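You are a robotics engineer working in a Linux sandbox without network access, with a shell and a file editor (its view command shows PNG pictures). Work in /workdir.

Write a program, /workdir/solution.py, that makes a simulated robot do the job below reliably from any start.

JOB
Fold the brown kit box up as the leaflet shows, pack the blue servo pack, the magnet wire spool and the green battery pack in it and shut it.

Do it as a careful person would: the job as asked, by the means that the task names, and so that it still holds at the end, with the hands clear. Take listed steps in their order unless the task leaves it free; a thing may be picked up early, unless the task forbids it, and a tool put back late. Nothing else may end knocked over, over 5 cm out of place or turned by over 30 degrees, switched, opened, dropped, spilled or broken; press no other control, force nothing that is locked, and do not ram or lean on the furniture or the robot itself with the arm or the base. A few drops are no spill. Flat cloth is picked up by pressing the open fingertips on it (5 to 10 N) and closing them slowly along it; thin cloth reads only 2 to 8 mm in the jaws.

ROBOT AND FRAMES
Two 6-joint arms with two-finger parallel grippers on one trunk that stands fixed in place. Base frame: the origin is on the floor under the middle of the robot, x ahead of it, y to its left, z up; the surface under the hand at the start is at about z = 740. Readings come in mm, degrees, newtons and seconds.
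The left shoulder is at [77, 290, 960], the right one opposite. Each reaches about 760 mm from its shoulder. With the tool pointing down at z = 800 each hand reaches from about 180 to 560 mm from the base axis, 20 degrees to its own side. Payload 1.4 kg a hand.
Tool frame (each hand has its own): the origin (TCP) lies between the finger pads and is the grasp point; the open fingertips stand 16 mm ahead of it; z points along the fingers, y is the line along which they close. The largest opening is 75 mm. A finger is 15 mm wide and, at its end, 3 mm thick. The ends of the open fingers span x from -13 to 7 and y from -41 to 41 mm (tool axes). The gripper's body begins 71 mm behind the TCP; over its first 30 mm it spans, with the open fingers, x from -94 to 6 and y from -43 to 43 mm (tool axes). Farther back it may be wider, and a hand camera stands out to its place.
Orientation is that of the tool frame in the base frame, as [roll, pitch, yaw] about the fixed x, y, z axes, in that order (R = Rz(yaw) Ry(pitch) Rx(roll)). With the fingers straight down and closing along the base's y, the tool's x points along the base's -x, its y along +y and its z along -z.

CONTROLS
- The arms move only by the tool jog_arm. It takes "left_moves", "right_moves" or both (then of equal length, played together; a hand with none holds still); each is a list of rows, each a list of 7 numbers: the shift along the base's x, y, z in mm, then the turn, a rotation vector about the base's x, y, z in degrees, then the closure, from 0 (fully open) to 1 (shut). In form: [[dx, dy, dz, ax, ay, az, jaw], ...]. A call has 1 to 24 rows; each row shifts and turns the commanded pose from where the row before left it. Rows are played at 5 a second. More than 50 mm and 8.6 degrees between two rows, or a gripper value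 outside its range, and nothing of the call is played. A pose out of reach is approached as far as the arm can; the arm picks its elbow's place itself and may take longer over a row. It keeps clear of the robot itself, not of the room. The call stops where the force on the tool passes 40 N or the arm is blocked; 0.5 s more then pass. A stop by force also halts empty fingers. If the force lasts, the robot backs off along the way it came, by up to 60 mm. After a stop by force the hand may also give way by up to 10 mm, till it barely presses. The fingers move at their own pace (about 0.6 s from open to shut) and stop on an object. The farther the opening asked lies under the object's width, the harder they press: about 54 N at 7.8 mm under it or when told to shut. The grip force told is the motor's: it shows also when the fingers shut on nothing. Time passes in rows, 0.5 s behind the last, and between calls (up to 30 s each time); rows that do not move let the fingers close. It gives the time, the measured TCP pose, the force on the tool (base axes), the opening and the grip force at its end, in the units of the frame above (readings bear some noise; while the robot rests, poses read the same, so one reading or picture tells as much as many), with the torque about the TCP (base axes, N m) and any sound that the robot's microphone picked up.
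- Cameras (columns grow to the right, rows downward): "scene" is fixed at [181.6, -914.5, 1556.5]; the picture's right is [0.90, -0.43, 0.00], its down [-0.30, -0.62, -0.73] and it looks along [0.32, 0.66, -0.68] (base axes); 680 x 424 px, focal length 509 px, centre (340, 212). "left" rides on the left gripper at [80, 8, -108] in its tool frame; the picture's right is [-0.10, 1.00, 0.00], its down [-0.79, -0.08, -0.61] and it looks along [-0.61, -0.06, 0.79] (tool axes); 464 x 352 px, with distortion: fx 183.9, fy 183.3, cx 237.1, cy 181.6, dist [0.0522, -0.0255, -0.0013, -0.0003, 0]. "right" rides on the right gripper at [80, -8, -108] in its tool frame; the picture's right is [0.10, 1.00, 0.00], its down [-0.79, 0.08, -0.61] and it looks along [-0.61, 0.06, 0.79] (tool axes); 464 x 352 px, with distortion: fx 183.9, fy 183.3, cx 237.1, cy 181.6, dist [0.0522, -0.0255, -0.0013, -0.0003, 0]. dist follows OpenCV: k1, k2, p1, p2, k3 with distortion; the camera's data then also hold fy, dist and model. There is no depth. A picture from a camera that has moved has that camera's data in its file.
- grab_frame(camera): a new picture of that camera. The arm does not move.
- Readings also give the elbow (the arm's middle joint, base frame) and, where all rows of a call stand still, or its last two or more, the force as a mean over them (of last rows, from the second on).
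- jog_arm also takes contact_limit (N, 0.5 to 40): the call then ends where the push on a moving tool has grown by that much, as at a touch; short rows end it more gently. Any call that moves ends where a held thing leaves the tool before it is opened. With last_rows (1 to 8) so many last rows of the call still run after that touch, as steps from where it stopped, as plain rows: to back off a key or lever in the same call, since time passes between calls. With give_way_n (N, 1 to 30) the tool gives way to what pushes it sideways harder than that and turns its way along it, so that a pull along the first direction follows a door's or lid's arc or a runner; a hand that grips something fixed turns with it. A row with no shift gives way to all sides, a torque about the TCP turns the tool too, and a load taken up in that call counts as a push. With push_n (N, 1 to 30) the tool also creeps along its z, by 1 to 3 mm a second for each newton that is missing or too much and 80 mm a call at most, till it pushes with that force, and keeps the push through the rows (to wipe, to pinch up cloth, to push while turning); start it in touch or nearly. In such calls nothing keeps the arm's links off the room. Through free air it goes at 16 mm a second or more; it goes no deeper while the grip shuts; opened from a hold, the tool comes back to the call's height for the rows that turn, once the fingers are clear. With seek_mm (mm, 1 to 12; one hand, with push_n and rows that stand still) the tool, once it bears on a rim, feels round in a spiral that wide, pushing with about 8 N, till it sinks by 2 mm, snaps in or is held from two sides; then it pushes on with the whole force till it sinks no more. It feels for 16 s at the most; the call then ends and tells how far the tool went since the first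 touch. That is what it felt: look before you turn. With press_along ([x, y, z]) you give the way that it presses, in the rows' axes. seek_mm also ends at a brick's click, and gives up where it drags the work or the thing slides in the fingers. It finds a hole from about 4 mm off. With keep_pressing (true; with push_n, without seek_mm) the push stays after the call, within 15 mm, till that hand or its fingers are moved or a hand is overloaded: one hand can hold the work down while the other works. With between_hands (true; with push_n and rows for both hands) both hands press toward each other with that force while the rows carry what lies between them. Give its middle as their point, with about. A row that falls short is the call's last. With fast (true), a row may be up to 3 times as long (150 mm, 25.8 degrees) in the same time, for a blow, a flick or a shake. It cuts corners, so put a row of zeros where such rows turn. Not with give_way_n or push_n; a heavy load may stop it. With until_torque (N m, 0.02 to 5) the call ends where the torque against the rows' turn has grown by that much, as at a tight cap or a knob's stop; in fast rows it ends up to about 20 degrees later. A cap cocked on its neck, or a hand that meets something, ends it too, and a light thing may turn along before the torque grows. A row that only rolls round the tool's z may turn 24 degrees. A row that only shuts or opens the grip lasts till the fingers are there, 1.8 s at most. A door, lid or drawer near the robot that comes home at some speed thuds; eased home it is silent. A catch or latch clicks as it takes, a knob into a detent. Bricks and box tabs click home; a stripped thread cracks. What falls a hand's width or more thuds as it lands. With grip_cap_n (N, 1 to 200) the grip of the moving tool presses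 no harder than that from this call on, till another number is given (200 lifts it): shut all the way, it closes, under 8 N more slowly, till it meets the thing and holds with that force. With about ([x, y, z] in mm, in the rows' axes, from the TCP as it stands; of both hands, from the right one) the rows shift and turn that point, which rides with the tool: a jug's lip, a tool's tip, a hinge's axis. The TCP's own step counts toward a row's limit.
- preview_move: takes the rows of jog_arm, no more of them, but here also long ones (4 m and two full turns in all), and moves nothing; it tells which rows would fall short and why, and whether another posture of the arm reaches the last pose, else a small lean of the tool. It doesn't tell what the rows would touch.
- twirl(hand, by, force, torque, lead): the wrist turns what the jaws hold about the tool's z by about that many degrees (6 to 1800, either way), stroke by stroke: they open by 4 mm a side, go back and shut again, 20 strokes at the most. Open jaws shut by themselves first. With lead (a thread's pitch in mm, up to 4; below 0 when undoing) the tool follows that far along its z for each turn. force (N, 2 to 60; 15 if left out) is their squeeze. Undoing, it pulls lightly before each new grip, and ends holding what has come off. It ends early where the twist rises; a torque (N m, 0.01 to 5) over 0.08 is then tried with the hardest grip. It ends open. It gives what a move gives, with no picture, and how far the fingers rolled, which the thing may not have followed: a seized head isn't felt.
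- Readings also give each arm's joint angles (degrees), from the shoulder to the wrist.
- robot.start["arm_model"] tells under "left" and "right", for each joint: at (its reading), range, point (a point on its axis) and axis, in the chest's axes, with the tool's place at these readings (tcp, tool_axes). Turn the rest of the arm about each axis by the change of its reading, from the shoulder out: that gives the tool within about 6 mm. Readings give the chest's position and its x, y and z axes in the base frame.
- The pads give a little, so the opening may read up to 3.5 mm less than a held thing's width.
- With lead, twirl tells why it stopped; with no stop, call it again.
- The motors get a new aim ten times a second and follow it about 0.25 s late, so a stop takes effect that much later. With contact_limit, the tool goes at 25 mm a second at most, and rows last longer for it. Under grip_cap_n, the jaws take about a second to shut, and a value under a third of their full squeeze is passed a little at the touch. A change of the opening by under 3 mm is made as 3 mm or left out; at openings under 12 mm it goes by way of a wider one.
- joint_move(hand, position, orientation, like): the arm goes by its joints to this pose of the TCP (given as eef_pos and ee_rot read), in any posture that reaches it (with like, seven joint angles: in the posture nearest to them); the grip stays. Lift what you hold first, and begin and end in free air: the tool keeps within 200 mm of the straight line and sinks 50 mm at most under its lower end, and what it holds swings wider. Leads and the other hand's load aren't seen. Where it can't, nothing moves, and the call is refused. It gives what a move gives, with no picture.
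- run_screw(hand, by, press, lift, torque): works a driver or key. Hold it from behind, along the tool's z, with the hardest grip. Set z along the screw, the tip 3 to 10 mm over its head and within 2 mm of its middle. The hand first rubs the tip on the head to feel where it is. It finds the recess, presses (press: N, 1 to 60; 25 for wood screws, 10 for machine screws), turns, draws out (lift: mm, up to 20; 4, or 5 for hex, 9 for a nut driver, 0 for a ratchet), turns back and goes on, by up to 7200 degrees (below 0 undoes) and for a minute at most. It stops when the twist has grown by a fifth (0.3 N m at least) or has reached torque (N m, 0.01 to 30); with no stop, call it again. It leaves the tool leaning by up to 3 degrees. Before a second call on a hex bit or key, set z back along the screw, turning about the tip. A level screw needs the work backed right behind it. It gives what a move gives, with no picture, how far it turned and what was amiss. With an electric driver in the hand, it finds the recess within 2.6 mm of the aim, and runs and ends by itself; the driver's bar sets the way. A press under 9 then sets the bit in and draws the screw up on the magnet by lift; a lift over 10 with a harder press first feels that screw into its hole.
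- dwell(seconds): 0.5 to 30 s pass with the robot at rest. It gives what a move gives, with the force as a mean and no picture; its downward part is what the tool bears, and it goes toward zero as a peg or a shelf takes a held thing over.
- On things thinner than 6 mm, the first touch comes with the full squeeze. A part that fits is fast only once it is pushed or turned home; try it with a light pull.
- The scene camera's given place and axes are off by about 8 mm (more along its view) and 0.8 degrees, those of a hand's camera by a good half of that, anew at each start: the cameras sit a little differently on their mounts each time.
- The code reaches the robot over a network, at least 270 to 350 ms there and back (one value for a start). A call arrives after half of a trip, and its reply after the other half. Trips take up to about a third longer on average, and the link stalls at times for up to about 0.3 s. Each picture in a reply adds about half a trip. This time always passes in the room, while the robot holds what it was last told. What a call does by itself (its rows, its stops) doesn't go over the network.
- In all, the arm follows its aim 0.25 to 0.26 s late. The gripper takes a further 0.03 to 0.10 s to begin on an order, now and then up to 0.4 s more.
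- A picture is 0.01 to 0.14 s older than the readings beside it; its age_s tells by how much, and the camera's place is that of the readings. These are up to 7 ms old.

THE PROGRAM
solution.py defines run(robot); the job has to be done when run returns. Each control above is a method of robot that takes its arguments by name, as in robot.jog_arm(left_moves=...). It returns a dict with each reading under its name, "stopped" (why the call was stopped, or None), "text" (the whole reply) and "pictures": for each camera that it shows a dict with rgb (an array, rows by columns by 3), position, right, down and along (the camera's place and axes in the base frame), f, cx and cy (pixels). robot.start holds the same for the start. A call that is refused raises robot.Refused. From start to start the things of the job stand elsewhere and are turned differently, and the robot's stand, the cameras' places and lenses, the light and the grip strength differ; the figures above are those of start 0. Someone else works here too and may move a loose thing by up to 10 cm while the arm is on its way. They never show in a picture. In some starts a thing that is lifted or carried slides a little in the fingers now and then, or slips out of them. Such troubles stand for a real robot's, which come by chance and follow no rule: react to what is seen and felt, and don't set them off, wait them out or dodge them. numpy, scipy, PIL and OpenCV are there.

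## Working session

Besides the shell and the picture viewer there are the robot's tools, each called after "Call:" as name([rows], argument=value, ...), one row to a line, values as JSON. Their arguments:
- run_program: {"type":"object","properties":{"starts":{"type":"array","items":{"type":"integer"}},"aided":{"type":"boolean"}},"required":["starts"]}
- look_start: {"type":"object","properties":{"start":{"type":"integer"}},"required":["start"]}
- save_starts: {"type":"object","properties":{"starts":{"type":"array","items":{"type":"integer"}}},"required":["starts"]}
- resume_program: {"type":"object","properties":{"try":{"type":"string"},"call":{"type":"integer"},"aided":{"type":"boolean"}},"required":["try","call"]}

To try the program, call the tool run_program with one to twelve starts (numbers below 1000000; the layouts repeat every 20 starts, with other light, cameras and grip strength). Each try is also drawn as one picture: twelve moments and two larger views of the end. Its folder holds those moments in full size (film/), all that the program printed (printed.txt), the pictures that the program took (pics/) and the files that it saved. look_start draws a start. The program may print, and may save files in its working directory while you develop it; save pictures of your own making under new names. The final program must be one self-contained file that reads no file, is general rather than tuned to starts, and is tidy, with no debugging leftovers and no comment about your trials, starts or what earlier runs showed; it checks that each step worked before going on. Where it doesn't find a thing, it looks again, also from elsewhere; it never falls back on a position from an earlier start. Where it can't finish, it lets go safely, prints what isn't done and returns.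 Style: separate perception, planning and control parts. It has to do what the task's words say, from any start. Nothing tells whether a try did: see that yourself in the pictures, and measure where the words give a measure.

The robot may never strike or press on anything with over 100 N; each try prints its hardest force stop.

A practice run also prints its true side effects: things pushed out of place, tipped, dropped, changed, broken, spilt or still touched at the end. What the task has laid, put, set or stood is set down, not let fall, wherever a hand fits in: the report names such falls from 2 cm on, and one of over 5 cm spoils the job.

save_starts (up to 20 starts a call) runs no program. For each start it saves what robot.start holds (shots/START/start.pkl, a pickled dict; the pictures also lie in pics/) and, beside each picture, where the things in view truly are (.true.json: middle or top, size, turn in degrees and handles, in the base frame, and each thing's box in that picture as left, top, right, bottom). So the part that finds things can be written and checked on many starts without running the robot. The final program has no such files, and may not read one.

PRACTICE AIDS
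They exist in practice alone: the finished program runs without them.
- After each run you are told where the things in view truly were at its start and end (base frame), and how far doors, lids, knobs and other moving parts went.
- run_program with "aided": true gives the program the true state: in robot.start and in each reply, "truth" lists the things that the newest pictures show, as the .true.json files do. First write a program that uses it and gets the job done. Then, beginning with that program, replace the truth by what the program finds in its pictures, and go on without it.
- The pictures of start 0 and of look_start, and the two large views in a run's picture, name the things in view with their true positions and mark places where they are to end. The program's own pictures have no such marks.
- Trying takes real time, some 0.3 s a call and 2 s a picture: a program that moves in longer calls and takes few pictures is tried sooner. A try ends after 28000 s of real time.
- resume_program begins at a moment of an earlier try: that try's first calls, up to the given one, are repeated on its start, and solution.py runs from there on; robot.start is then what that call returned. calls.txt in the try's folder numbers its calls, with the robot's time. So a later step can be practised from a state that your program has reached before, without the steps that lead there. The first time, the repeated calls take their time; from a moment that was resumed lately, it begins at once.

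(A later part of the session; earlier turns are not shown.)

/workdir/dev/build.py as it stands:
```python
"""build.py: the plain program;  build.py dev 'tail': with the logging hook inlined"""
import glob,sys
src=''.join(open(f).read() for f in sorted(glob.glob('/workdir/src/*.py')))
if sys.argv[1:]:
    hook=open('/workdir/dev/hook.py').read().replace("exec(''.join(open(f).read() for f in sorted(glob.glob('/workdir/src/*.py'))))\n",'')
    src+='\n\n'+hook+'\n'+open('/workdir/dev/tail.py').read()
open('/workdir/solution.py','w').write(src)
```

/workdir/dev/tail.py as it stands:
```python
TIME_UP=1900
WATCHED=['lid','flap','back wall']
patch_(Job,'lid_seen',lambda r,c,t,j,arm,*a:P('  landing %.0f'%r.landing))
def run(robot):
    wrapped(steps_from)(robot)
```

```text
truly, at the start (base frame, mm): brown kit box middle [295.0, -95.0, 741.0], turned -161.0 degrees; blue servo pack middle [525.0, -1.0, 752.0], turned -90.0 degrees; brown kit box inside top [296.0, -97.0, 743.0], turned -161.0 degrees; magnet wire spool middle [513.0, -101.0, 751.0], turned 90.0 degrees; green battery pack middle [550.0, -216.0, 751.0], turned 132.0 degrees; brown kit box wall top middle [254.0, 25.0, 741.0], turned to -0.0 degrees (shut 90.0, open 0.0); brown kit box inner wall middle [245.0, 51.0, 741.0], turned to 0.0 degrees (shut 90.0, open 0.0); brown kit box front wall middle [263.0, -2.0, 741.0], turned to -0.0 degrees (shut 90.0, open 0.0); brown kit box left front ear middle [365.0, 35.0, 741.0], turned to -0.0 degrees (shut 90.0, open 0.0); brown kit box right front ear middle [160.0, -36.0, 741.0], turned to -0.0 degrees (shut 90.0, open 0.0); brown kit box lid middle [358.0, -278.0, 741.0], turned to 0.0 degrees (shut 90.0, open 0.0); brown kit box back wall middle [328.0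, -189.0, 741.0], turned to -0.0 degrees (shut 90.0, open 0.0); brown kit box right lid wing middle [267.0, -313.0, 741.0], turned to 0.0 degrees (shut 90.0, open 0.0); brown kit box right back ear middle [225.0, -224.0, 741.0], turned to 0.0 degrees (shut 90.0, open 0.0); brown kit box left side middle [398.0, -60.0, 741.0], turned to -0.0 degrees (shut 90.0, open 0.0); brown kit box right side middle [193.0, -131.0, 741.0], turned to -0.0 degrees (shut 90.0, open 0.0)
truly, at the end (base frame, mm): brown kit box middle [323.0, -30.0, 741.0], turned -168.0 degrees; blue servo pack middle [298.0, -60.0, 755.0], turned -168.0 degrees; brown kit box inside top [324.0, -31.0, 743.0], turned -168.0 degrees; magnet wire spool middle [354.0, -19.0, 754.0], turned 21.0 degrees; red t-shirt middle [296.0, 252.0, 775.0], its own corners (two of the hem, then the upper outer ends) [[250.0, 246.0, 743.0], [290.0, 239.0, 741.0], [345.0, 180.0, 741.0], [275.0, 353.0, 741.0]], the middle of its top edge [349.0, 266.0, 747.0], 20% lying open; folded blue t-shirt middle [346.0, -500.0, 771.0], turned -89.0 degrees; folded blue t-shirt middle [349.0, -496.0, 750.0], turned -91.0 degrees; brown kit box right back ear middle [283.0, -111.0, 766.0], turned to 89.5 degrees (shut 90.0, open 0.0); brown kit box back wall middle [339.0, -104.0, 766.0], turned to 87.6 degrees (shut 90.0, open 0.0); brown kit box left back ear middle [393.0, -88.0, 766.0], turned to 89.5 degrees (shut 90.0, open 0.0); green t-shirt middle [553.0, 265.0, 775.0], its own corners (two of the hem, then the upper outer ends) [[598.0, 270.0, 743.0], [558.0, 277.0, 741.0], [507.0, 337.0, 741.0], [573.0, 163.0, 741.0]], the middle of its top edge [499.0, 250.0, 747.0], 20% lying open; brown kit box lid middle [325.0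, -36.0, 787.0], turned to 95.0 degrees (shut 90.0, open 0.0); brown kit box right lid wing middle [249.0, -50.0, 769.0], turned to 97.6 degrees (shut 90.0, open 0.0); brown kit box right side middle [241.0, -47.0, 766.0], turned to 89.7 degrees (shut 90.0, open 0.0); brown kit box wall top middle [308.0, 40.0, 791.0], turned to 80.1 degrees (shut 90.0, open 0.0); brown kit box front wall middle [308.0, 44.0, 766.0], turned to 89.5 degrees (shut 90.0, open 0.0)
truly, parts that move: brown kit box wall top turns from 90 (shut) to 0 (open) degrees: -0 at the start, -2.3 to 88.5 on the way, 80.1 at the end; brown kit box inner wall turns from 90 (shut) to 0 (open) degrees: 0 at the start, 0 to 135.8 on the way, 99.3 at the end; brown kit box front wall turns from 90 (shut) to 0 (open) degrees: -0 at the start, -0.1 to 90.7 on the way, 89.5 at the end; brown kit box left front ear turns from 90 (shut) to 0 (open) degrees: -0 at the start, -28.4 to 152.5 on the way, 89.6 at the end; brown kit box right front ear turns from 90 (shut) to 0 (open) degrees: -0 at the start, -36.7 to 157.4 on the way, 89.6 at the end; brown kit box lid turns from 90 (shut) to 0 (open) degrees: 0 at the start, -0.4 to 95 on the way, 95 at the end; brown kit box back wall turns from 90 (shut) to 0 (open) degrees: -0 at the start, -2.1 to 90.5 on the way, 87.6 at the end; brown kit box right lid wing turns from 90 (shut) to 0 (open) degrees: 0 at the start, -0.5 to 172 on the way, 97.6 at the end

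start 59: the program ran to its end; ended at 1080 s after 456 calls; force stops 0; side effects: none; picture: runs/087_start59/film.png
truly, at the start (base frame, mm): brown kit box middle [361.0, 141.0, 741.0], turned -161.0 degrees; blue servo pack middle [616.0, 181.0, 752.0], turned 58.0 degrees; brown kit box inside top [361.0, 140.0, 743.0], turned -161.0 degrees; magnet wire spool middle [566.0, 89.0, 751.0], turned 81.0 degrees; green battery pack middle [576.0, 8.0, 751.0], turned -69.0 degrees; brown kit box right back ear middle [290.0, 13.0, 741.0], turned to 0.0 degrees (shut 90.0, open 0.0); brown kit box right lid wing middle [331.0, -76.0, 741.0], turned to 0.0 degrees (shut 90.0, open 0.0); brown kit box right side middle [258.0, 106.0, 741.0], turned to -0.0 degrees (shut 90.0, open 0.0); brown kit box back wall middle [393.0, 47.0, 741.0], turned to -0.0 degrees (shut 90.0, open 0.0); brown kit box lid middle [423.0, -42.0, 741.0], turned to 0.0 degrees (shut 90.0, open 0.0); brown kit box front wall middle [329.0, 235.0, 741.0], turned to -0.0 degrees (shut 90.0, open 0.0); brown kit box wall top middle [320.0, 262.0, 741.0], turned to -0.0 degrees (shut 90.0, open 0.0); brown kit box inner wall middle [311.0, 288.0, 741.0], turned to 0.0 degrees (shut 90.0, open 0.0); brown kit box right front ear middle [226.0, 201.0, 741.0], turned to -0.0 degrees (shut 90.0, open 0.0); brown kit box lid flap middle [452.0, -126.0, 741.0], turned to 0.0 degrees (shut 90.0, open 0.0); brown kit box left front ear middle [431.0, 271.0, 741.0], turned to -0.0 degrees (shut 90.0, open 0.0)
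truly, at the end (base frame, mm): brown kit box middle [307.0, -41.0, 741.0], turned 178.0 degrees; blue servo pack middle [272.0, -71.0, 755.0], turned 174.0 degrees; brown kit box inside top [307.0, -43.0, 743.0], turned 178.0 degrees; magnet wire spool middle [341.0, -38.0, 754.0], turned 113.0 degrees; green battery pack middle [275.0, -16.0, 754.0], turned -4.0 degrees; folded blue t-shirt middle [396.0, -309.0, 771.0], turned -89.0 degrees; red t-shirt middle [345.0, 452.0, 775.0], its own corners (two of the hem, then the upper outer ends) [[299.0, 446.0, 743.0], [340.0, 439.0, 741.0], [391.0, 380.0, 741.0], [325.0, 554.0, 741.0]], the middle of its top edge [398.0, 466.0, 747.0], 20% lying open; folded blue t-shirt middle [399.0, -305.0, 750.0], turned -91.0 degrees; blue tray middle [329.0, -520.0, 757.0], turned -90.0 degrees; brown kit box back wall middle [305.0, -117.0, 766.0], turned to 87.6 degrees (shut 90.0, open 0.0); brown kit box left back ear middle [361.0, -114.0, 766.0], turned to 89.5 degrees (shut 90.0, open 0.0); brown kit box right back ear middle [248.0, -111.0, 766.0], turned to 89.4 degrees (shut 90.0, open 0.0); brown kit box lid middle [307.0, -48.0, 787.0], turned to 95.1 degrees (shut 90.0, open 0.0); brown kit box wall top middle [309.0, 30.0, 791.0], turned to 83.0 degrees (shut 90.0, open 0.0); yellow tray middle [532.0, -520.0, 755.0], turned -90.0 degrees; brown kit box left lid wing middle [385.0, -48.0, 768.0], turned to 94.6 degrees (shut 90.0, open 0.0)
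truly, parts that move: brown kit box right back ear turns from 90 (shut) to 0 (open) degrees: 0 at the start, -25.5 to 157 on the way, 89.4 at the end; brown kit box right lid wing turns from 90 (shut) to 0 (open) degrees: 0 at the start, 0 to 172 on the way, 96.7 at the end; brown kit box right side turns from 90 (shut) to 0 (open) degrees: -0 at the start, -0 to 147.7 on the way, 89.7 at the end; brown kit box back wall turns from 90 (shut) to 0 (open) degrees: -0 at the start, -1.3 to 90.5 on the way, 87.6 at the end; brown kit box lid turns from 90 (shut) to 0 (open) degrees: 0 at the start, -0.3 to 95.1 on the way, 95.1 at the end; brown kit box front wall turns from 90 (shut) to 0 (open) degrees: -0 at the start, -1.1 to 90.7 on the way, 89.4 at the end; brown kit box wall top turns from 90 (shut) to 0 (open) degrees: -0 at the start, -0.4 to 89 on the way, 83 at the end; brown kit box inner wall turns from 90 (shut) to 0 (open) degrees: 0 at the start, -0.1 to 138.8 on the way, 96.1 at the end
```

```bash
cd /workdir; for d in runs/087_*; do echo "== $d"; grep "snapshot\|FAILED\|ABORT\|CRASH\|STOP" $d/out.txt | cut -c1-170; done
```

```text
== runs/087_start32
22/45 == snapshot 0
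142/342 == snapshot 1
196/493 == snapshot 2
265/651 == snapshot 3
339/815 == snapshot 4
365/889 == snapshot 5
379/917 == snapshot 6
392/941 == snapshot 7
407/973 == snapshot 8
432/1017 == snapshot 9
== runs/087_start40
22/46 == snapshot 0
109/252 == snapshot 1
154/381 == snapshot 2
220/534 == snapshot 3
314/743 == snapshot 4
347/836 == snapshot 5
361/867 == snapshot 6
374/892 == snapshot 7
387/922 STOP ('the part has come down on something',)
408/969 STOP ("the right hand fell short: row 3 (row 3: the arm would meet the robot's body; short by 16.0 mm and 0.0 degre
431/1018 == snapshot 8
459/1073 == snapshot 9
== runs/087_start41
22/45 == snapshot 0
111/256 == snapshot 1
165/406 == snapshot 2
243/571 STOP ('stopped in row 20 (left hand): the arm was blocked; the commanded pose is now the measured one',)
248/585 == snapshot 3
345/796 == snapshot 4
371/870 == snapshot 5
384/893 == snapshot 6
391/909 STOP ('stopped in row 9 (right hand): the held thing left the tool; the commanded pose is now the measured one',)
412/944 == snapshot 7
427/976 == snapshot 8
481/1056 == snapshot 9
== runs/087_start43
22/46 == snapshot 0
106/252 STOP ('stopped in row 15 (left hand): the force on the tool passed its limit at 40 N (the readings are from after t
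125/308 == snapshot 1
177/449 == snapshot 2
250/618 == snapshot 3
337/816 == snapshot 4
370/909 == snapshot 5
388/949 == snapshot 6
402/980 == snapshot 7
436/1049 == snapshot 8
465/1106 == snapshot 9
== runs/087_start46
22/48 == snapshot 0
125/302 == snapshot 1
169/427 == snapshot 2
252/628 == snapshot 3
339/834 == snapshot 4
372/929 == snapshot 5
390/968 == snapshot 6
405/1004 == snapshot 7
418/1031 == snapshot 8
443/1080 == snapshot 9
== runs/087_start50
22/47 == snapshot 0
138/338 == snapshot 1
186/473 == snapshot 2
314/798 STOP ('stopped in row 18 (left hand): the arm was blocked; the commanded pose is now the measured one',)
319/813 == snapshot 3
409/1027 == snapshot 4
435/1104 == snapshot 5
463/1162 == snapshot 6
477/1192 == snapshot 7
502/1244 == snapshot 8
550/1349 == snapshot 9
== runs/087_start52
22/45 == snapshot 0
37/85 STOP ('stopped in row 9 (left hand): the force on the tool passed its limit at 40 N (the readings are from after th
117/277 == snapshot 1
169/423 == snapshot 2
243/590 == snapshot 3
367/883 == snapshot 4
393/955 == snapshot 5
407/982 == snapshot 6
420/1006 == snapshot 7
435/1039 == snapshot 8
460/1084 == snapshot 9
== runs/087_start53
22/47 == snapshot 0
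114/280 == snapshot 1
158/406 == snapshot 2
249/649 == snapshot 3
347/898 == snapshot 4
379/990 == snapshot 5
404/1041 == snapshot 6
419/1074 STOP ('the part has come down on something',)
444/1125 == snapshot 7
472/1186 == snapshot 8
497/1231 == snapshot 9
== runs/087_start54
22/45 == snapshot 0
127/299 == snapshot 1
198/494 == snapshot 2
278/678 == snapshot 3
446/1044 == snapshot 4
472/1117 == snapshot 5
479/1137 STOP ('stopped in row 18 (left hand): the held thing left the tool; the commanded pose is now the measured one',)
501/1179 == snapshot 6
515/1209 == snapshot 7
541/1262 == snapshot 8
566/1305 == snapshot 9
== runs/087_start55
22/46 == snapshot 0
125/290 == snapshot 1
169/416 == snapshot 2
240/578 == snapshot 3
354/837 == snapshot 4
388/933 == snapshot 5
413/986 == snapshot 6
427/1016 == snapshot 7
440/1042 == snapshot 8
465/1087 == snapshot 9
== runs/087_start58
22/47 == snapshot 0
97/232 == snapshot 1
156/393 == snapshot 2
230/553 STOP ('stopped in row 20 (left hand): the arm was blocked; the commanded pose is now the measured one',)
235/568 == snapshot 3
430/1009 == snapshot 4
456/1078 == snapshot 5
464/1098 STOP ('stopped in row 5 (left hand): the held thing left the tool; the commanded pose is now the measured one',)
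508/1185 == snapshot 6
522/1216 == snapshot 7
535/1241 == snapshot 8
562/1288 == snapshot 9
== runs/087_start59
22/46 == snapshot 0
101/237 == snapshot 1
165/416 == snapshot 2
241/586 == snapshot 3
342/823 == snapshot 4
377/920 == snapshot 5
390/949 == snapshot 6
403/973 == snapshot 7
428/1023 == snapshot 8
454/1073 == snapshot 9
```

```bash
cd /workdir; cat src/g_job.py
```

```text
# =====================================================================================================
# The job
# =====================================================================================================

SIDES = [Crease(name + " side", 84 * way * X, way * X, 49.5, 45, 164, 84, firm_grip=26) for name, way in (("far", 1), ("near", -1))]
WINGS = [Crease(name + " wing", vec(79.5 * way, -208, 0), way * X, 41.5, 18, 176, 84, steep=48) for name, way in (("far", 1), ("near", -1))]
FLAP = Crease("flap", vec(0, -262.7, 0), -Y, 40, 35, 94, 37, steep=90)
FRONT = Crease("front wall", vec(0, 71.2, 0), Y, 50, 25, 90, 85)
EARS = [Ear("far back ear", 1, -1), Ear("near back ear", -1, -1), Ear("far front ear", 1, 1), Ear("near front ear", -1, 1)]
FRONT_FOLDS = "front wall", "wall top", "inner wall"
ROLLING = Peeling(0, 0), Raising(15, 3), Hooking(46, 5), Tucking(22, 64)
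LID_FOLDS = "back wall", "lid", "flap"
LIFTING, PUSHING, SHUTTING = Lifting(0, 0, 40), Pushing(12, 2, 58), Shutting(36, 4, 58)
EAR_HOLD, LID_HOLD = Hold((-180, 135), (40, 28), 16), LidHold((20,), (35, 16), 13)
FRONT_HOLD, TUCK_HOLD = Hold((-30,), (25, 12), 20), Hold((-180,), (40, 28), 16)

# How the folds may come out, as angle and doubt.
ROLLED = {"front wall": (90, 0), "wall top": (86, 0), "inner wall": (93, 0), "far side": (89.5, 0), "near side": (89.5, 0),
          "far front ear": (90, 0), "near front ear": (90, 0)}
CURLED = {"front wall": (24, 14), "wall top": (5, 8), "inner wall": (58, 16)}
UNROLLED = {"front wall": (45, 18), "wall top": (35, 16), "inner wall": (60, 16), "far side": (85, 4), "near side": (85, 4),
            "far front ear": (88, 8), "near front ear": (88, 8)}
SHUT = {"back wall": (90, 1), "lid": (87, 5), "flap": (90, 0), "far wing": (90, 0), "near wing": (90, 0)}
LOWERED = {"back wall": (89, 2), "lid": (63, 8), "flap": (63, 8), "far wing": (93, 2), "near wing": (93, 2)}
DRAWN = {"back wall": (87, 3), "lid": (77, 6), "flap": (82, 10)}
TUCKED, STANDING = {"back wall": (87, 2), "lid": (86, 4), "flap": (93, 4)}, {"back wall": (88, 2), "lid": (78, 4), "flap": (76, 12)}
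SPRUNG = {"back wall": (50, 12), "lid": (45, 12), "flap": (55, 18)}

SURVEY = [((400, 190, 140), -60, (-8, 8)), ((470, 90, 125), 10, (-22, 10)), ((350, 110, 130), -115, (5, -12))]
SEARCH = [((330, 170, 225), -15, (0, 0)), ((430, 90, 225), 0, (-15, 5)), ((350, 130, 225), -100, (0, 0)), ((330, 260, 215), 45, (0, 0))]


class Job:
    def __init__(self, robot):
        self.watch = Watch(robot)
        self.rig = Rig(robot, self.watch.chains)
        self.hands = Hands(self.rig)
        self.resting, self.holding = set(), set()
        self.carried = None

    # ----- getting about -----

    def site(self, box=False, without=None):
        return Site(self.watch.chains, self.watch.frame, self.watch.slabs(box, without))

    def travel(self, arm, pose):
        self.resting.discard(arm)
        self.rig.travel(arm, pose, self.watch.slabs(without=self.carried and self.carried[0].part))

    def rest(self, *arms):
        for arm in arms:
            if arm in self.holding:
                self.holding.remove(arm)
                self.hands.withdraw(arm)
            if arm not in self.resting:
                position, axes = REST[arm.hand]
                self.travel(arm, Pose(position - TABLE_Z * Z, axes, ZERO, FULL_GAP).moved(BASE, arm.frame))
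                self.resting.add(arm)

    def take(self, hand):
        """An arm to work with; the other one makes way unless it is holding the box."""
        arm, other = self.rig[hand], self.rig[other_hand(hand)]
        if other not in self.holding:
            self.rest(other)
        arm.frame = self.watch.frame
        return arm

    # ----- looking -----

    def go_to_lookout(self, arm, place, yaw, tilt):
        """The place is given for the left hand."""
        side, arm.frame = vec(1, 1 if arm.hand == "left" else -1, 1), BASE
        self.travel(arm, Pose(place * side, tool_axes(side[1] * yaw, vec(*tilt, 0) * side), ZERO, FULL_GAP))

    def survey(self):
        watch, start = self.watch, self.rig.robot.start["pictures"]
        for attempt in range(3):
            self.rest(*self.rig.arms.values())
            scene, pictures = [Picture(start["scene"]), watch.grab("scene")], {}
            for hand in HANDS:
                arm = self.take(hand)
                pictures[hand] = [Picture(start[hand])] * (attempt == 0) + [watch.grab(hand)]
                for place, yaw, tilt in SURVEY:
                    self.go_to_lookout(arm, place + attempt * vec(-25, -20, 25), yaw, tilt)
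                    pictures[hand].append(watch.grab(hand))
            found = watch.survey(scene, pictures)
            for arm in self.rig.arms.values():
                arm.take_up(arm.command)
            if found:
                return
        raise Failed("the blank was not found")

    def glance(self, arm, panels=()):
        frame = self.watch.see_box(arm.hand)
        arm.frame = frame or arm.frame
        return frame is not None and self.watch.sure_of(panels)

    def inspect(self, arm, panels=()):
        """Look at the box and these folds from the places that promise to tell the most."""
        watch, numbers = self.watch, panel_numbers(*panels)
        spot = Shape(watch.angles).rim_points()[np.isin(RIMS.panel, numbers or [0])].mean(0)
        arm.frame, frame = watch.frame, watch.frame

        def doubt(pose):
            seen = watch.foresee(arm.hand, *pose.tool(frame))
            way = np.abs(arm.chain.joints(*pose.tool(frame)) - arm.q).max()
            return seen.doubts[numbers].sum() + seen.doubt_at(spot) + way / 60

        poses = viewpoints(self.site(box=True), arm.hand, spot, self.rig[other_hand(arm.hand)].balls)
        found = False
        for pose in sorted(poses, key=doubt)[:4]:
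            self.travel(arm, pose.moved(frame, arm.frame))
            found |= self.glance(arm)
            if found and watch.sure_of(panels):
                break
        if not found:
            self.search_box(arm)

    def search_box(self, arm):
        """Look all over the table for the box, which may be folded otherwise than was thought."""
        for doubt in (12, 24):
            self.watch.doubt_folds(doubt)
            for lookout in SEARCH:
                self.go_to_lookout(arm, *lookout)
                if self.glance(arm):
                    return
        raise Failed("the box was lost from view")

    def look(self, arm, panels=()):
        if not self.glance(arm, panels):
            self.inspect(arm, panels)

    def search(self, part):
        """Look all over the table for a part."""
        for hand in HANDS:
            arm = self.take(hand)
            for lookout in SEARCH:
                self.go_to_lookout(arm, *lookout)
                self.glance(arm)
                if self.watch.see_parts(hand, [part]):
                    return
        raise Failed("the %s was not found" % part.name)

    def approach(self, step, hover=None, panels=(), hands=None, avoid=(), box=False):
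        """Plan a step and bring a hand above it; plan anew if the box turns out to lie elsewhere."""
        for holder in self.holding:
            hands, avoid = [other_hand(holder.hand)], holder.outlines
        for _ in range(4):
            planned = self.watch.frame
            stance = choose(self.site(box), step, hands, avoid)
            if stance.room < LEAST_ROOM:
                raise Stopped("there is no room for the hand")
            arm, pose = self.take(stance.hand), hover(stance.values) if hover else step.poses(*stance.values)[0]
            self.travel(arm, pose)
            if not self.glance(arm, panels):
                self.inspect(arm, panels)
                self.travel(arm, pose)
                self.glance(arm)
            if planned.apart(self.watch.frame) < 25:
                return arm, stance.values
        raise Failed("the box doesn't stay in its place")

    # ----- placing and holding the box -----

    def make_room(self, steps, later=()):
        """Slide the box by one of its standing walls to where these steps can be done."""
        watch = self.watch
        walls = [c for c in (*SIDES, FRONT) if watch.angle(c.panel) > 30] or [FLAP] * int(watch.angle(FLAP.panel) > 30)
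        for _ in range(4 if walls else 0):
            goal = choose_station(self.site(), Shape(watch.angles).rim_points()[RIMS.crease == 0][::3], steps, later)
            if goal is None:
                return
            self.rest(*self.holding)
            kinds = tuple((c, watch.angle(c.panel), facing) for c in walls for facing in (0, 180))
            for share in (1, 0.5, 0.25):
                tow = Tow(kinds, watch.frame, watch.frame.toward(goal, share))
                if choose(self.site(), tow).room > 0:
                    break
            arm, values = self.approach(tow)
            if tow.start.apart(watch.frame) < 25:
                watch.disturb(values[0][0].panel, 6)
                watch.drift, watch.frame = 10, self.hands.tow(arm, tow, values)
                self.look(arm)

    def steady(self, hold, step, later=()):
        """See to it that one hand presses the box down, clear of where the other one has to work."""
        for holder in self.holding:
            free = choose(self.site(), step, [other_hand(holder.hand)], holder.outlines)
            if holder.force.any() and free.hand in step.hands and free.room > min(choose(self.site(), step).room - 4, FAIR_ROOM):
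                return
        self.rest(*self.holding)
        plans = []
        for hand in step.hands:
            first, *others = [choose(self.site(), due, [hand]) for due in (step, *later) if hand in due.hands]
            others = [stance for stance in others if stance.room > FAIR_ROOM]
            balls = np.vstack([stance.balls for stance in (first, *others)])
            room = min(first.room, choose(self.site(box=True), hold, [other_hand(hand)], balls).room)
            plans.append((min(room, 16) + 4 * len(others), other_hand(hand), balls))
        _, hand, balls = max(plans, key=lambda plan: plan[0])
        arm, values = self.approach(hold, hands=[hand], avoid=balls, box=True)
        self.holding.add(arm)
        self.hands.press_down(arm, hold.poses(*values)[1])

    # ----- folding -----

    def crease(self, c, later=()):
        watch, arm = self.watch, None
        for _ in range(15):
            if watch.angle(c.panel) >= c.enough:
                return
            self.rest(*self.holding)
            self.make_room([c], later)
            keep = arm and choose(self.site(), c, [arm.hand]).room > FAIR_ROOM
            arm, values = self.approach(c, hands=[arm.hand] if keep else None)
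            start = max(watch.angle(c.panel), 0)
            pinch = Pinch(c, start)
            watch.expect({c.panel: (max(pinch.rest - 10, start), 22)})
            for ear in EARS:
                if ear.wall == c.panel and pinch.bending:
                    watch.expect({ear.panel: (min(watch.angle(ear.panel), -14), 15)})
            if c in WINGS:
                watch.disturb(FLAP.panel, 5)
            self.hands.pinch_up(arm, pinch, values)
            self.look(arm, [c.panel])
        if watch.angle(c.panel) < c.enough - 6:
            raise Failed("the %s is not folded" % c.panel)

    def fold_sides(self):
        """The handier side comes first, as the blank can then be slid by it.  If both are out of reach, the
        lid's flap is raised to serve for that."""
        rooms = {c.panel: choose(self.site(), c).room for c in (*SIDES, FLAP)}
        first, second = sorted(SIDES, key=lambda c: -rooms[c.panel])
        if rooms[first.panel] < min(rooms[FLAP.panel], 6):
            self.crease(FLAP)
        self.crease(first, [second])
        self.crease(second, EARS)

    def fold_ear(self, ear, later):
        watch, missed = self.watch, False
        for _ in range(6):
            if watch.angle(ear.panel) >= EAR_ENOUGH:
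                return
            self.make_room([ear], later)
            self.steady(EAR_HOLD, ear, later[:1])
            start = watch.angle(ear.panel)
            arm, values = self.approach(ear, lambda values: ear.astride(*values, start).raised(HOVER), [ear.panel, ear.wall])
            start, wall = watch.angle(ear.panel), watch.angle(ear.wall)
            if start < 0 and (missed or values[1] - start > 60):
                watch.expect({ear.panel: (0, 18), ear.wall: (wall, 5)})
                self.hands.straighten_ear(arm, ear, values, wall, start)
                missed = False
            else:
                watch.expect({ear.panel: (start - 8, 14), ear.wall: (wall - 4, 9)}, {ear.panel: (60, 18), ear.wall: (wall, 5)})
                missed = not self.hands.fold_ear(arm, ear, values, wall, start)
                if not missed:
                    watch.expect({ear.panel: (85, 6), ear.wall: (wall, 4)})
            self.look(arm, [ear.panel])
        if watch.angle(ear.panel) < EAR_ENOUGH - 10:
            raise Failed("the %s is not folded" % ear.panel)

    def fold_ears(self):
        for number, ear in enumerate(EARS):
            self.fold_ear(ear, EARS[number + 1:])

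    def front_stroke(self):
        wall, top, inner = map(self.watch.angle, FRONT_FOLDS)
        return front_stroke(max(wall, 0), top + inner)

    def work_front(self, arm, stroke, values):
        watch, hands = self.watch, self.hands
        unchanged = {name: (watch.angle(name), 5) for name in FRONT_FOLDS}
        if isinstance(stroke, Peeling):
            watch.expect({**unchanged, "front wall": (12, 9)})
            hands.peel_front(arm, stroke, values)
        elif isinstance(stroke, Raising):
            watch.expect({**unchanged, "front wall": (42, 14)})
            hands.raise_front(arm, stroke, values)
        elif isinstance(stroke, Hooking):
            watch.expect(unchanged, CURLED)
            if hands.hook_front(arm, stroke, values):
                watch.expect(CURLED)
        else:
            watch.expect(UNROLLED)
            if hands.tuck_front(arm, stroke, values):
                watch.expect(ROLLED)

    def roll_over(self):
        """The front wall springs back from upright unless the tabs hold it."""
        for attempt in range(17):
            if isinstance(self.front_stroke(), Tucking) and self.watch.angle("front wall") > 80:
                return self.watch.expect(ROLLED)
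            if attempt == 16:
                raise Failed("the front wall's tabs are not in their slots")
            self.make_room(ROLLING)
            planned = self.front_stroke()
            if isinstance(planned, Hooking):
                self.rest(*self.holding)
            elif isinstance(planned, Tucking):
                self.steady(TUCK_HOLD, planned)
            else:
                self.steady(FRONT_HOLD, planned, [ROLLING[1]])
            arm, values = self.approach(planned, panels=["front wall"])
            stroke = self.front_stroke()
            if type(stroke) is type(planned) and stroke.wall < 80:
                self.work_front(arm, stroke, values)
                self.look(arm, ["front wall"])

    def fold_lid(self):
        self.crease(FLAP, WINGS)
        first, second = sorted(WINGS, key=lambda c: -choose(self.site(), c).room)
        self.crease(first, [second])
        self.crease(second, [LIFTING, PUSHING])

    def lid_stroke(self, kind=Lid):
        return kind(*map(self.watch.angle, LID_FOLDS))

    def raise_back_wall(self):
        watch = self.watch
        for _ in range(6):
            start = self.lid_stroke().start
            if start > 32:
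                return self.make_room([SHUTTING])
            kind, steps = (Lifting, [LIFTING, PUSHING]) if start < 8 else (Pushing, [PUSHING])
            self.make_room(steps, [SHUTTING])
            self.steady(LID_HOLD, steps[0], steps[1:])
            arm, values = self.approach(self.lid_stroke(kind), panels=LID_FOLDS[:2])
            stroke = self.lid_stroke(kind)
            if kind is Lifting:
                watch.expect({"back wall": (14, 8), "lid": (1, 2), "flap": (56, 8)})
                self.hands.lift_lid(arm, stroke, values)
            else:
                watch.expect({"back wall": (34, 10), "lid": (4, 3), "flap": (stroke.flap, 4)})
                self.hands.raise_lid(arm, stroke, values)
            self.look(arm, LID_FOLDS[:2])
        raise Failed("the back wall is not raised")

    # ----- packing and shutting -----

    def look_inside(self, arm, part):
        """Find a part in the box; if it doesn't show as lying flat, also from right above.  Gives its frame as the arm
        has to take it."""
        watch, arm.frame = self.watch, self.watch.frame
        self.glance(arm)
        place, fit = watch.find_packed(arm.hand, part)
        poses = viewpoints(self.site(box=True), arm.hand, place.origin, self.rig[other_hand(arm.hand)].balls, [(-35, 110)])
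        for pose in sorted(poses, key=lambda pose: norm(turn_of(pose.axes @ arm.attitude.T)))[:3:2]:
            if fit < PART_FOUND:
                self.travel(arm, pose)
                self.glance(arm)
                place, fit = max((place, fit), watch.find_packed(arm.hand, part), key=lambda find: find[1])
        watch.note_part(part, watch.frame.carrying(place) if fit > PART_GLIMPSED else None)
        if fit < PART_FOUND:
            watch.askew.add(part)
        return arm.frame.carrying(place) if fit > PART_GLIMPSED else None

    def pack(self, part):
        watch = self.watch
        self.rest(*self.holding)
        for attempt in range(8):
            lost = watch.place_of(part) is None
            if lost:
                self.search(part)
            if watch.seated(part):
                return
            source, inside = watch.place_of(part), part in watch.packed
            carry, stance = plan_carry(self.site(True, part), part, source, watch.frame.carrying(part.berth))
            if inside and (attempt > 3 or stance.room < 0):
                return
            if stance.room < LEAST_ROOM:
                watch.note_part(part, None)
                continue
            arm, taking = self.take(stance.hand), carry.taking(*stance.values)
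            arm.frame = source
            self.travel(arm, taking.backed(45).raised(HOVER))
            seen = self.look_inside(arm, part) if inside else watch.see_parts(arm.hand, {part, *watch.places}).get(part, lost and source)
            if not seen:
                watch.note_part(part, None)
            elif source.apart(part.like(seen, source)) < 30:
                arm.frame = part.like(seen, source)
                self.carried = carry, arm.frame, taking
                grip = self.hands.pick_up(arm, part, taking, part.span(stance.values[0][0]))
                if grip:
                    self.deliver(arm, carry, stance.values, grip)
                self.carried = None
        raise Failed("the %s is not in the box" % part.name)

    def deliver(self, arm, carry, values, grip):
        """Set the part down by where it is seen to sit in the jaws; into the box, by where that is seen from above it."""
        watch, part, setting, arrival = self.watch, carry.part, carry.setting(*values), carry.arrival(*values)
        source, berth, arm.frame = arm.frame, watch.frame.relative(carry.target), carry.target
        self.travel(arm, setting.raised(HOVER))
        for _ in range(3 if norm(berth.origin) < 70 else 0):
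            aimed = arm.frame
            self.look(arm)
            arm.frame = arm.frame.carrying(berth)
            if arm.frame.apart(aimed) < 15:
                break
            self.travel(arm, setting.raised(HOVER))
        foot = setting.place + setting.axes @ (watch.see_load(arm.hand, part, source, grip) - setting.point)
        setting.place = setting.place + (arrival.origin - foot) * vec(1, 1, 0)
        self.hands.set_down(arm, setting)
        watch.note_part(part, arm.frame.carrying(arrival))
        if part in watch.packed:
            self.look_inside(arm, part)
        else:
            watch.see_parts(arm.hand, [part])

    def lid_seen(self, arm, *cases):
        self.watch.expect(*cases)
        self.glance(arm)
        return self.lid_stroke(Shutting)

    def lead_flap(self, arm, stroke, values):
        """Draw the flap in until its edge is seen over the front wall, and squeeze it until it is seen inside."""
        self.lid_seen(arm, LOWERED)
        overlap = stroke.overlap
        for _ in range(5):
            if not self.hands.draw_flap(arm, stroke, values, overlap):
                continue
            seen, way = self.lid_seen(arm, DRAWN), 0
            while seen.landing < seen.outside and way < 20:
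                way += np.clip(seen.landing - seen.inside, 5, 13)
                self.hands.tuck_flap(arm, stroke, values, overlap, way)
                seen = self.lid_seen(arm, TUCKED, STANDING)
                if seen.start > 168 and seen.flap > 82:
                    return self.hands.press_lid(arm, stroke, values)
            overlap = min(overlap + 4, stroke.overlap + 10)

    def shut(self):
        watch = self.watch
        for _ in range(3):
            self.make_room([SHUTTING])
            stroke = self.lid_stroke(Shutting)
            arm, values = self.approach(stroke, stroke.overlook)
            overlooked = arm.frame
            self.travel(arm, stroke.poses(*values)[0])
            self.look(arm, LID_FOLDS[:2])
            if overlooked.apart(arm.frame) < 25:
                arm.frame, stroke = overlooked, self.lid_stroke(Shutting)
                self.travel(arm, stroke.poses(*values)[0])
                try:
                    self.hands.lower_lid(arm, stroke, values)
                    self.lead_flap(arm, stroke, values)
                finally:
                    watch.expect(SPRUNG, SHUT)
                self.hands.leave_lid(arm, stroke, values)
                self.look(arm, ["lid"])
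                if self.lid_stroke().start > 172:
                    return
        raise Failed("the lid doesn't stay shut")

    # ----- the whole -----

    def let_go(self):
        """Put back what is carried, and take the hands off the work.  Gives the arms that were at it."""
        busy = sorted(set(self.rig.arms.values()) - self.resting, key=lambda arm: (arm in self.holding, arm.hand))
        self.holding.clear()
        for arm in busy:
            if len(arm.load):
                carry, arm.frame, taking = self.carried
                if arm.width > min(carry.part.size) - 6:
                    self.travel(arm, taking.raised(HOVER))
                    self.hands.set_down(arm, taking)
                arm.load, self.carried = NOTHING, None
                self.watch.note_part(carry.part, None)
                self.watch.see_parts(arm.hand, [carry.part])
            self.hands.let_go(arm)
        return busy

    def persist(self, step, *arguments):
        """Do a step; after a stop, let go, look at the box afresh and go on from how it is."""
        for attempt in range(4):
            try:
                if attempt:
                    busy = self.let_go()
                    if busy and self.watch.clutter:
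                        self.watch.drift = 20
                        self.inspect(busy[0], self.watch.loose_panels())
                return step(*arguments)
            except Stopped as stop:
                trouble = stop
        raise Failed(trouble)

    def steps(self):
        return [("finding the things", self.survey), ("raising the sides", self.fold_sides), ("folding in the ears", self.fold_ears),
                ("rolling the front wall over", self.roll_over), ("folding the lid's flap and wings", self.fold_lid),
                ("raising the back wall", self.raise_back_wall), *[("packing the " + part.name, self.pack, part) for part in PARTS],
                ("shutting the lid", self.shut)]


def run(robot):
    job = Job(robot)
    steps = job.steps()
    try:
        while steps:
            job.persist(*steps[0][1:])
            steps.pop(0)
    except Failed as trouble:
        print("Not done: %s.  Cause: %s." % (", ".join(step[0] for step in steps), trouble))
    try:
        if steps:
            job.let_go()
        job.rest(*job.rig.arms.values())
    except Stopped as stop:
        print("The hands are not back at rest: %s." % stop)
```

```bash
cd /workdir; cp -r src old/src_c23a; python dev/build.py; wc -l solution.py; grep -n -i "truth\|pickle\|open(\|debug\|start [0-9]\|trial\|TODO\|print(" solution.py; python - <<'E'
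import ast,re,collections
src=open('solution.py').read()
t=ast.parse(src)
words=collections.Counter(re.findall(r'[A-Za-z_]\w*',src))
names=set()
for n in ast.walk(t):
    if isinstance(n,(ast.FunctionDef,ast.ClassDef)): names.add(n.name)
    if isinstance(n,ast.Name) and isinstance(n.ctx,ast.Store): names.add(n.id)
    if isinstance(n,ast.Attribute) and isinstance(n.ctx,ast.Store): names.add(n.attr)
    if isinstance(n,ast.arg): names.add(n.arg)
    if isinstance(n,ast.alias): names.add((n.asname or n.name).split('.')[0])
print([n for n in names if words[n]<2])
# unused locals/args
for f in ast.walk(t):
    if isinstance(f,ast.FunctionDef):
        st={n.id for n in ast.walk(f) if isinstance(n,ast.Name) and isinstance(n.ctx,ast.Store)}|{a.arg for a in f.args.args}
        ld={n.id for n in ast.walk(f) if isinstance(n,ast.Name) and isinstance(n.ctx,ast.Load)}
        u=st-ld-{'_','self','cls'}
        if u: print(f.name,f.lineno,u)
print(max(len(l) for l in src.splitlines()))
E
```

```text
2793 solution.py
2787:        print("Not done: %s.  Cause: %s." % (", ".join(step[0] for step in steps), trouble))
2793:        print("The hands are not back at rest: %s." % stop)
['_cross', '_spin', '__getitem__', 'felt']
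poses 1101 {'kind'}
obstacles 1104 {'frame'}
ready 1419 {'values'}
path 1423 {'values'}
setting 1722 {'_spin', '_cross'}
149
```

```bash
cd /workdir; python dev/lv.py 087 41 384 412 | cut -c1-220 | head -70
```

```text
384 inside blue (-32,-31,-4) fit 0.61 T(-32,-28,-4)
384 == snapshot 6
386 parts r gree - T(522,-202,-10) magn (556,-71,-100) T(555,-72,-3)
386 PICK_UP magnet wire spool r [0, 0] 25 0 -73 1 -0 1 r22 48
391 STOP ('stopped in row 9 (right hand): the held thing left the tool; the commanded pose is now the measured one',)
391 LETGO
392 parts r magn - T(482,25,-163)
399 parts l magn (479,24,85) T(482,25,-163)
401 parts l gree - T(522,-202,-10) magn - T(482,25,-163)
401 PICK_UP magnet wire spool l [0, 0] 20 -0 -76 0 -0 4 r24 48
408 load [ 2. -0. 21.]
408 SET_DOWN  l [0, 0] 20 -0 -76 0 -0 4 r24
412 inside magn (36,4,6) fit 0.86 T(37,3,-166)
412 == snapshot 7
```

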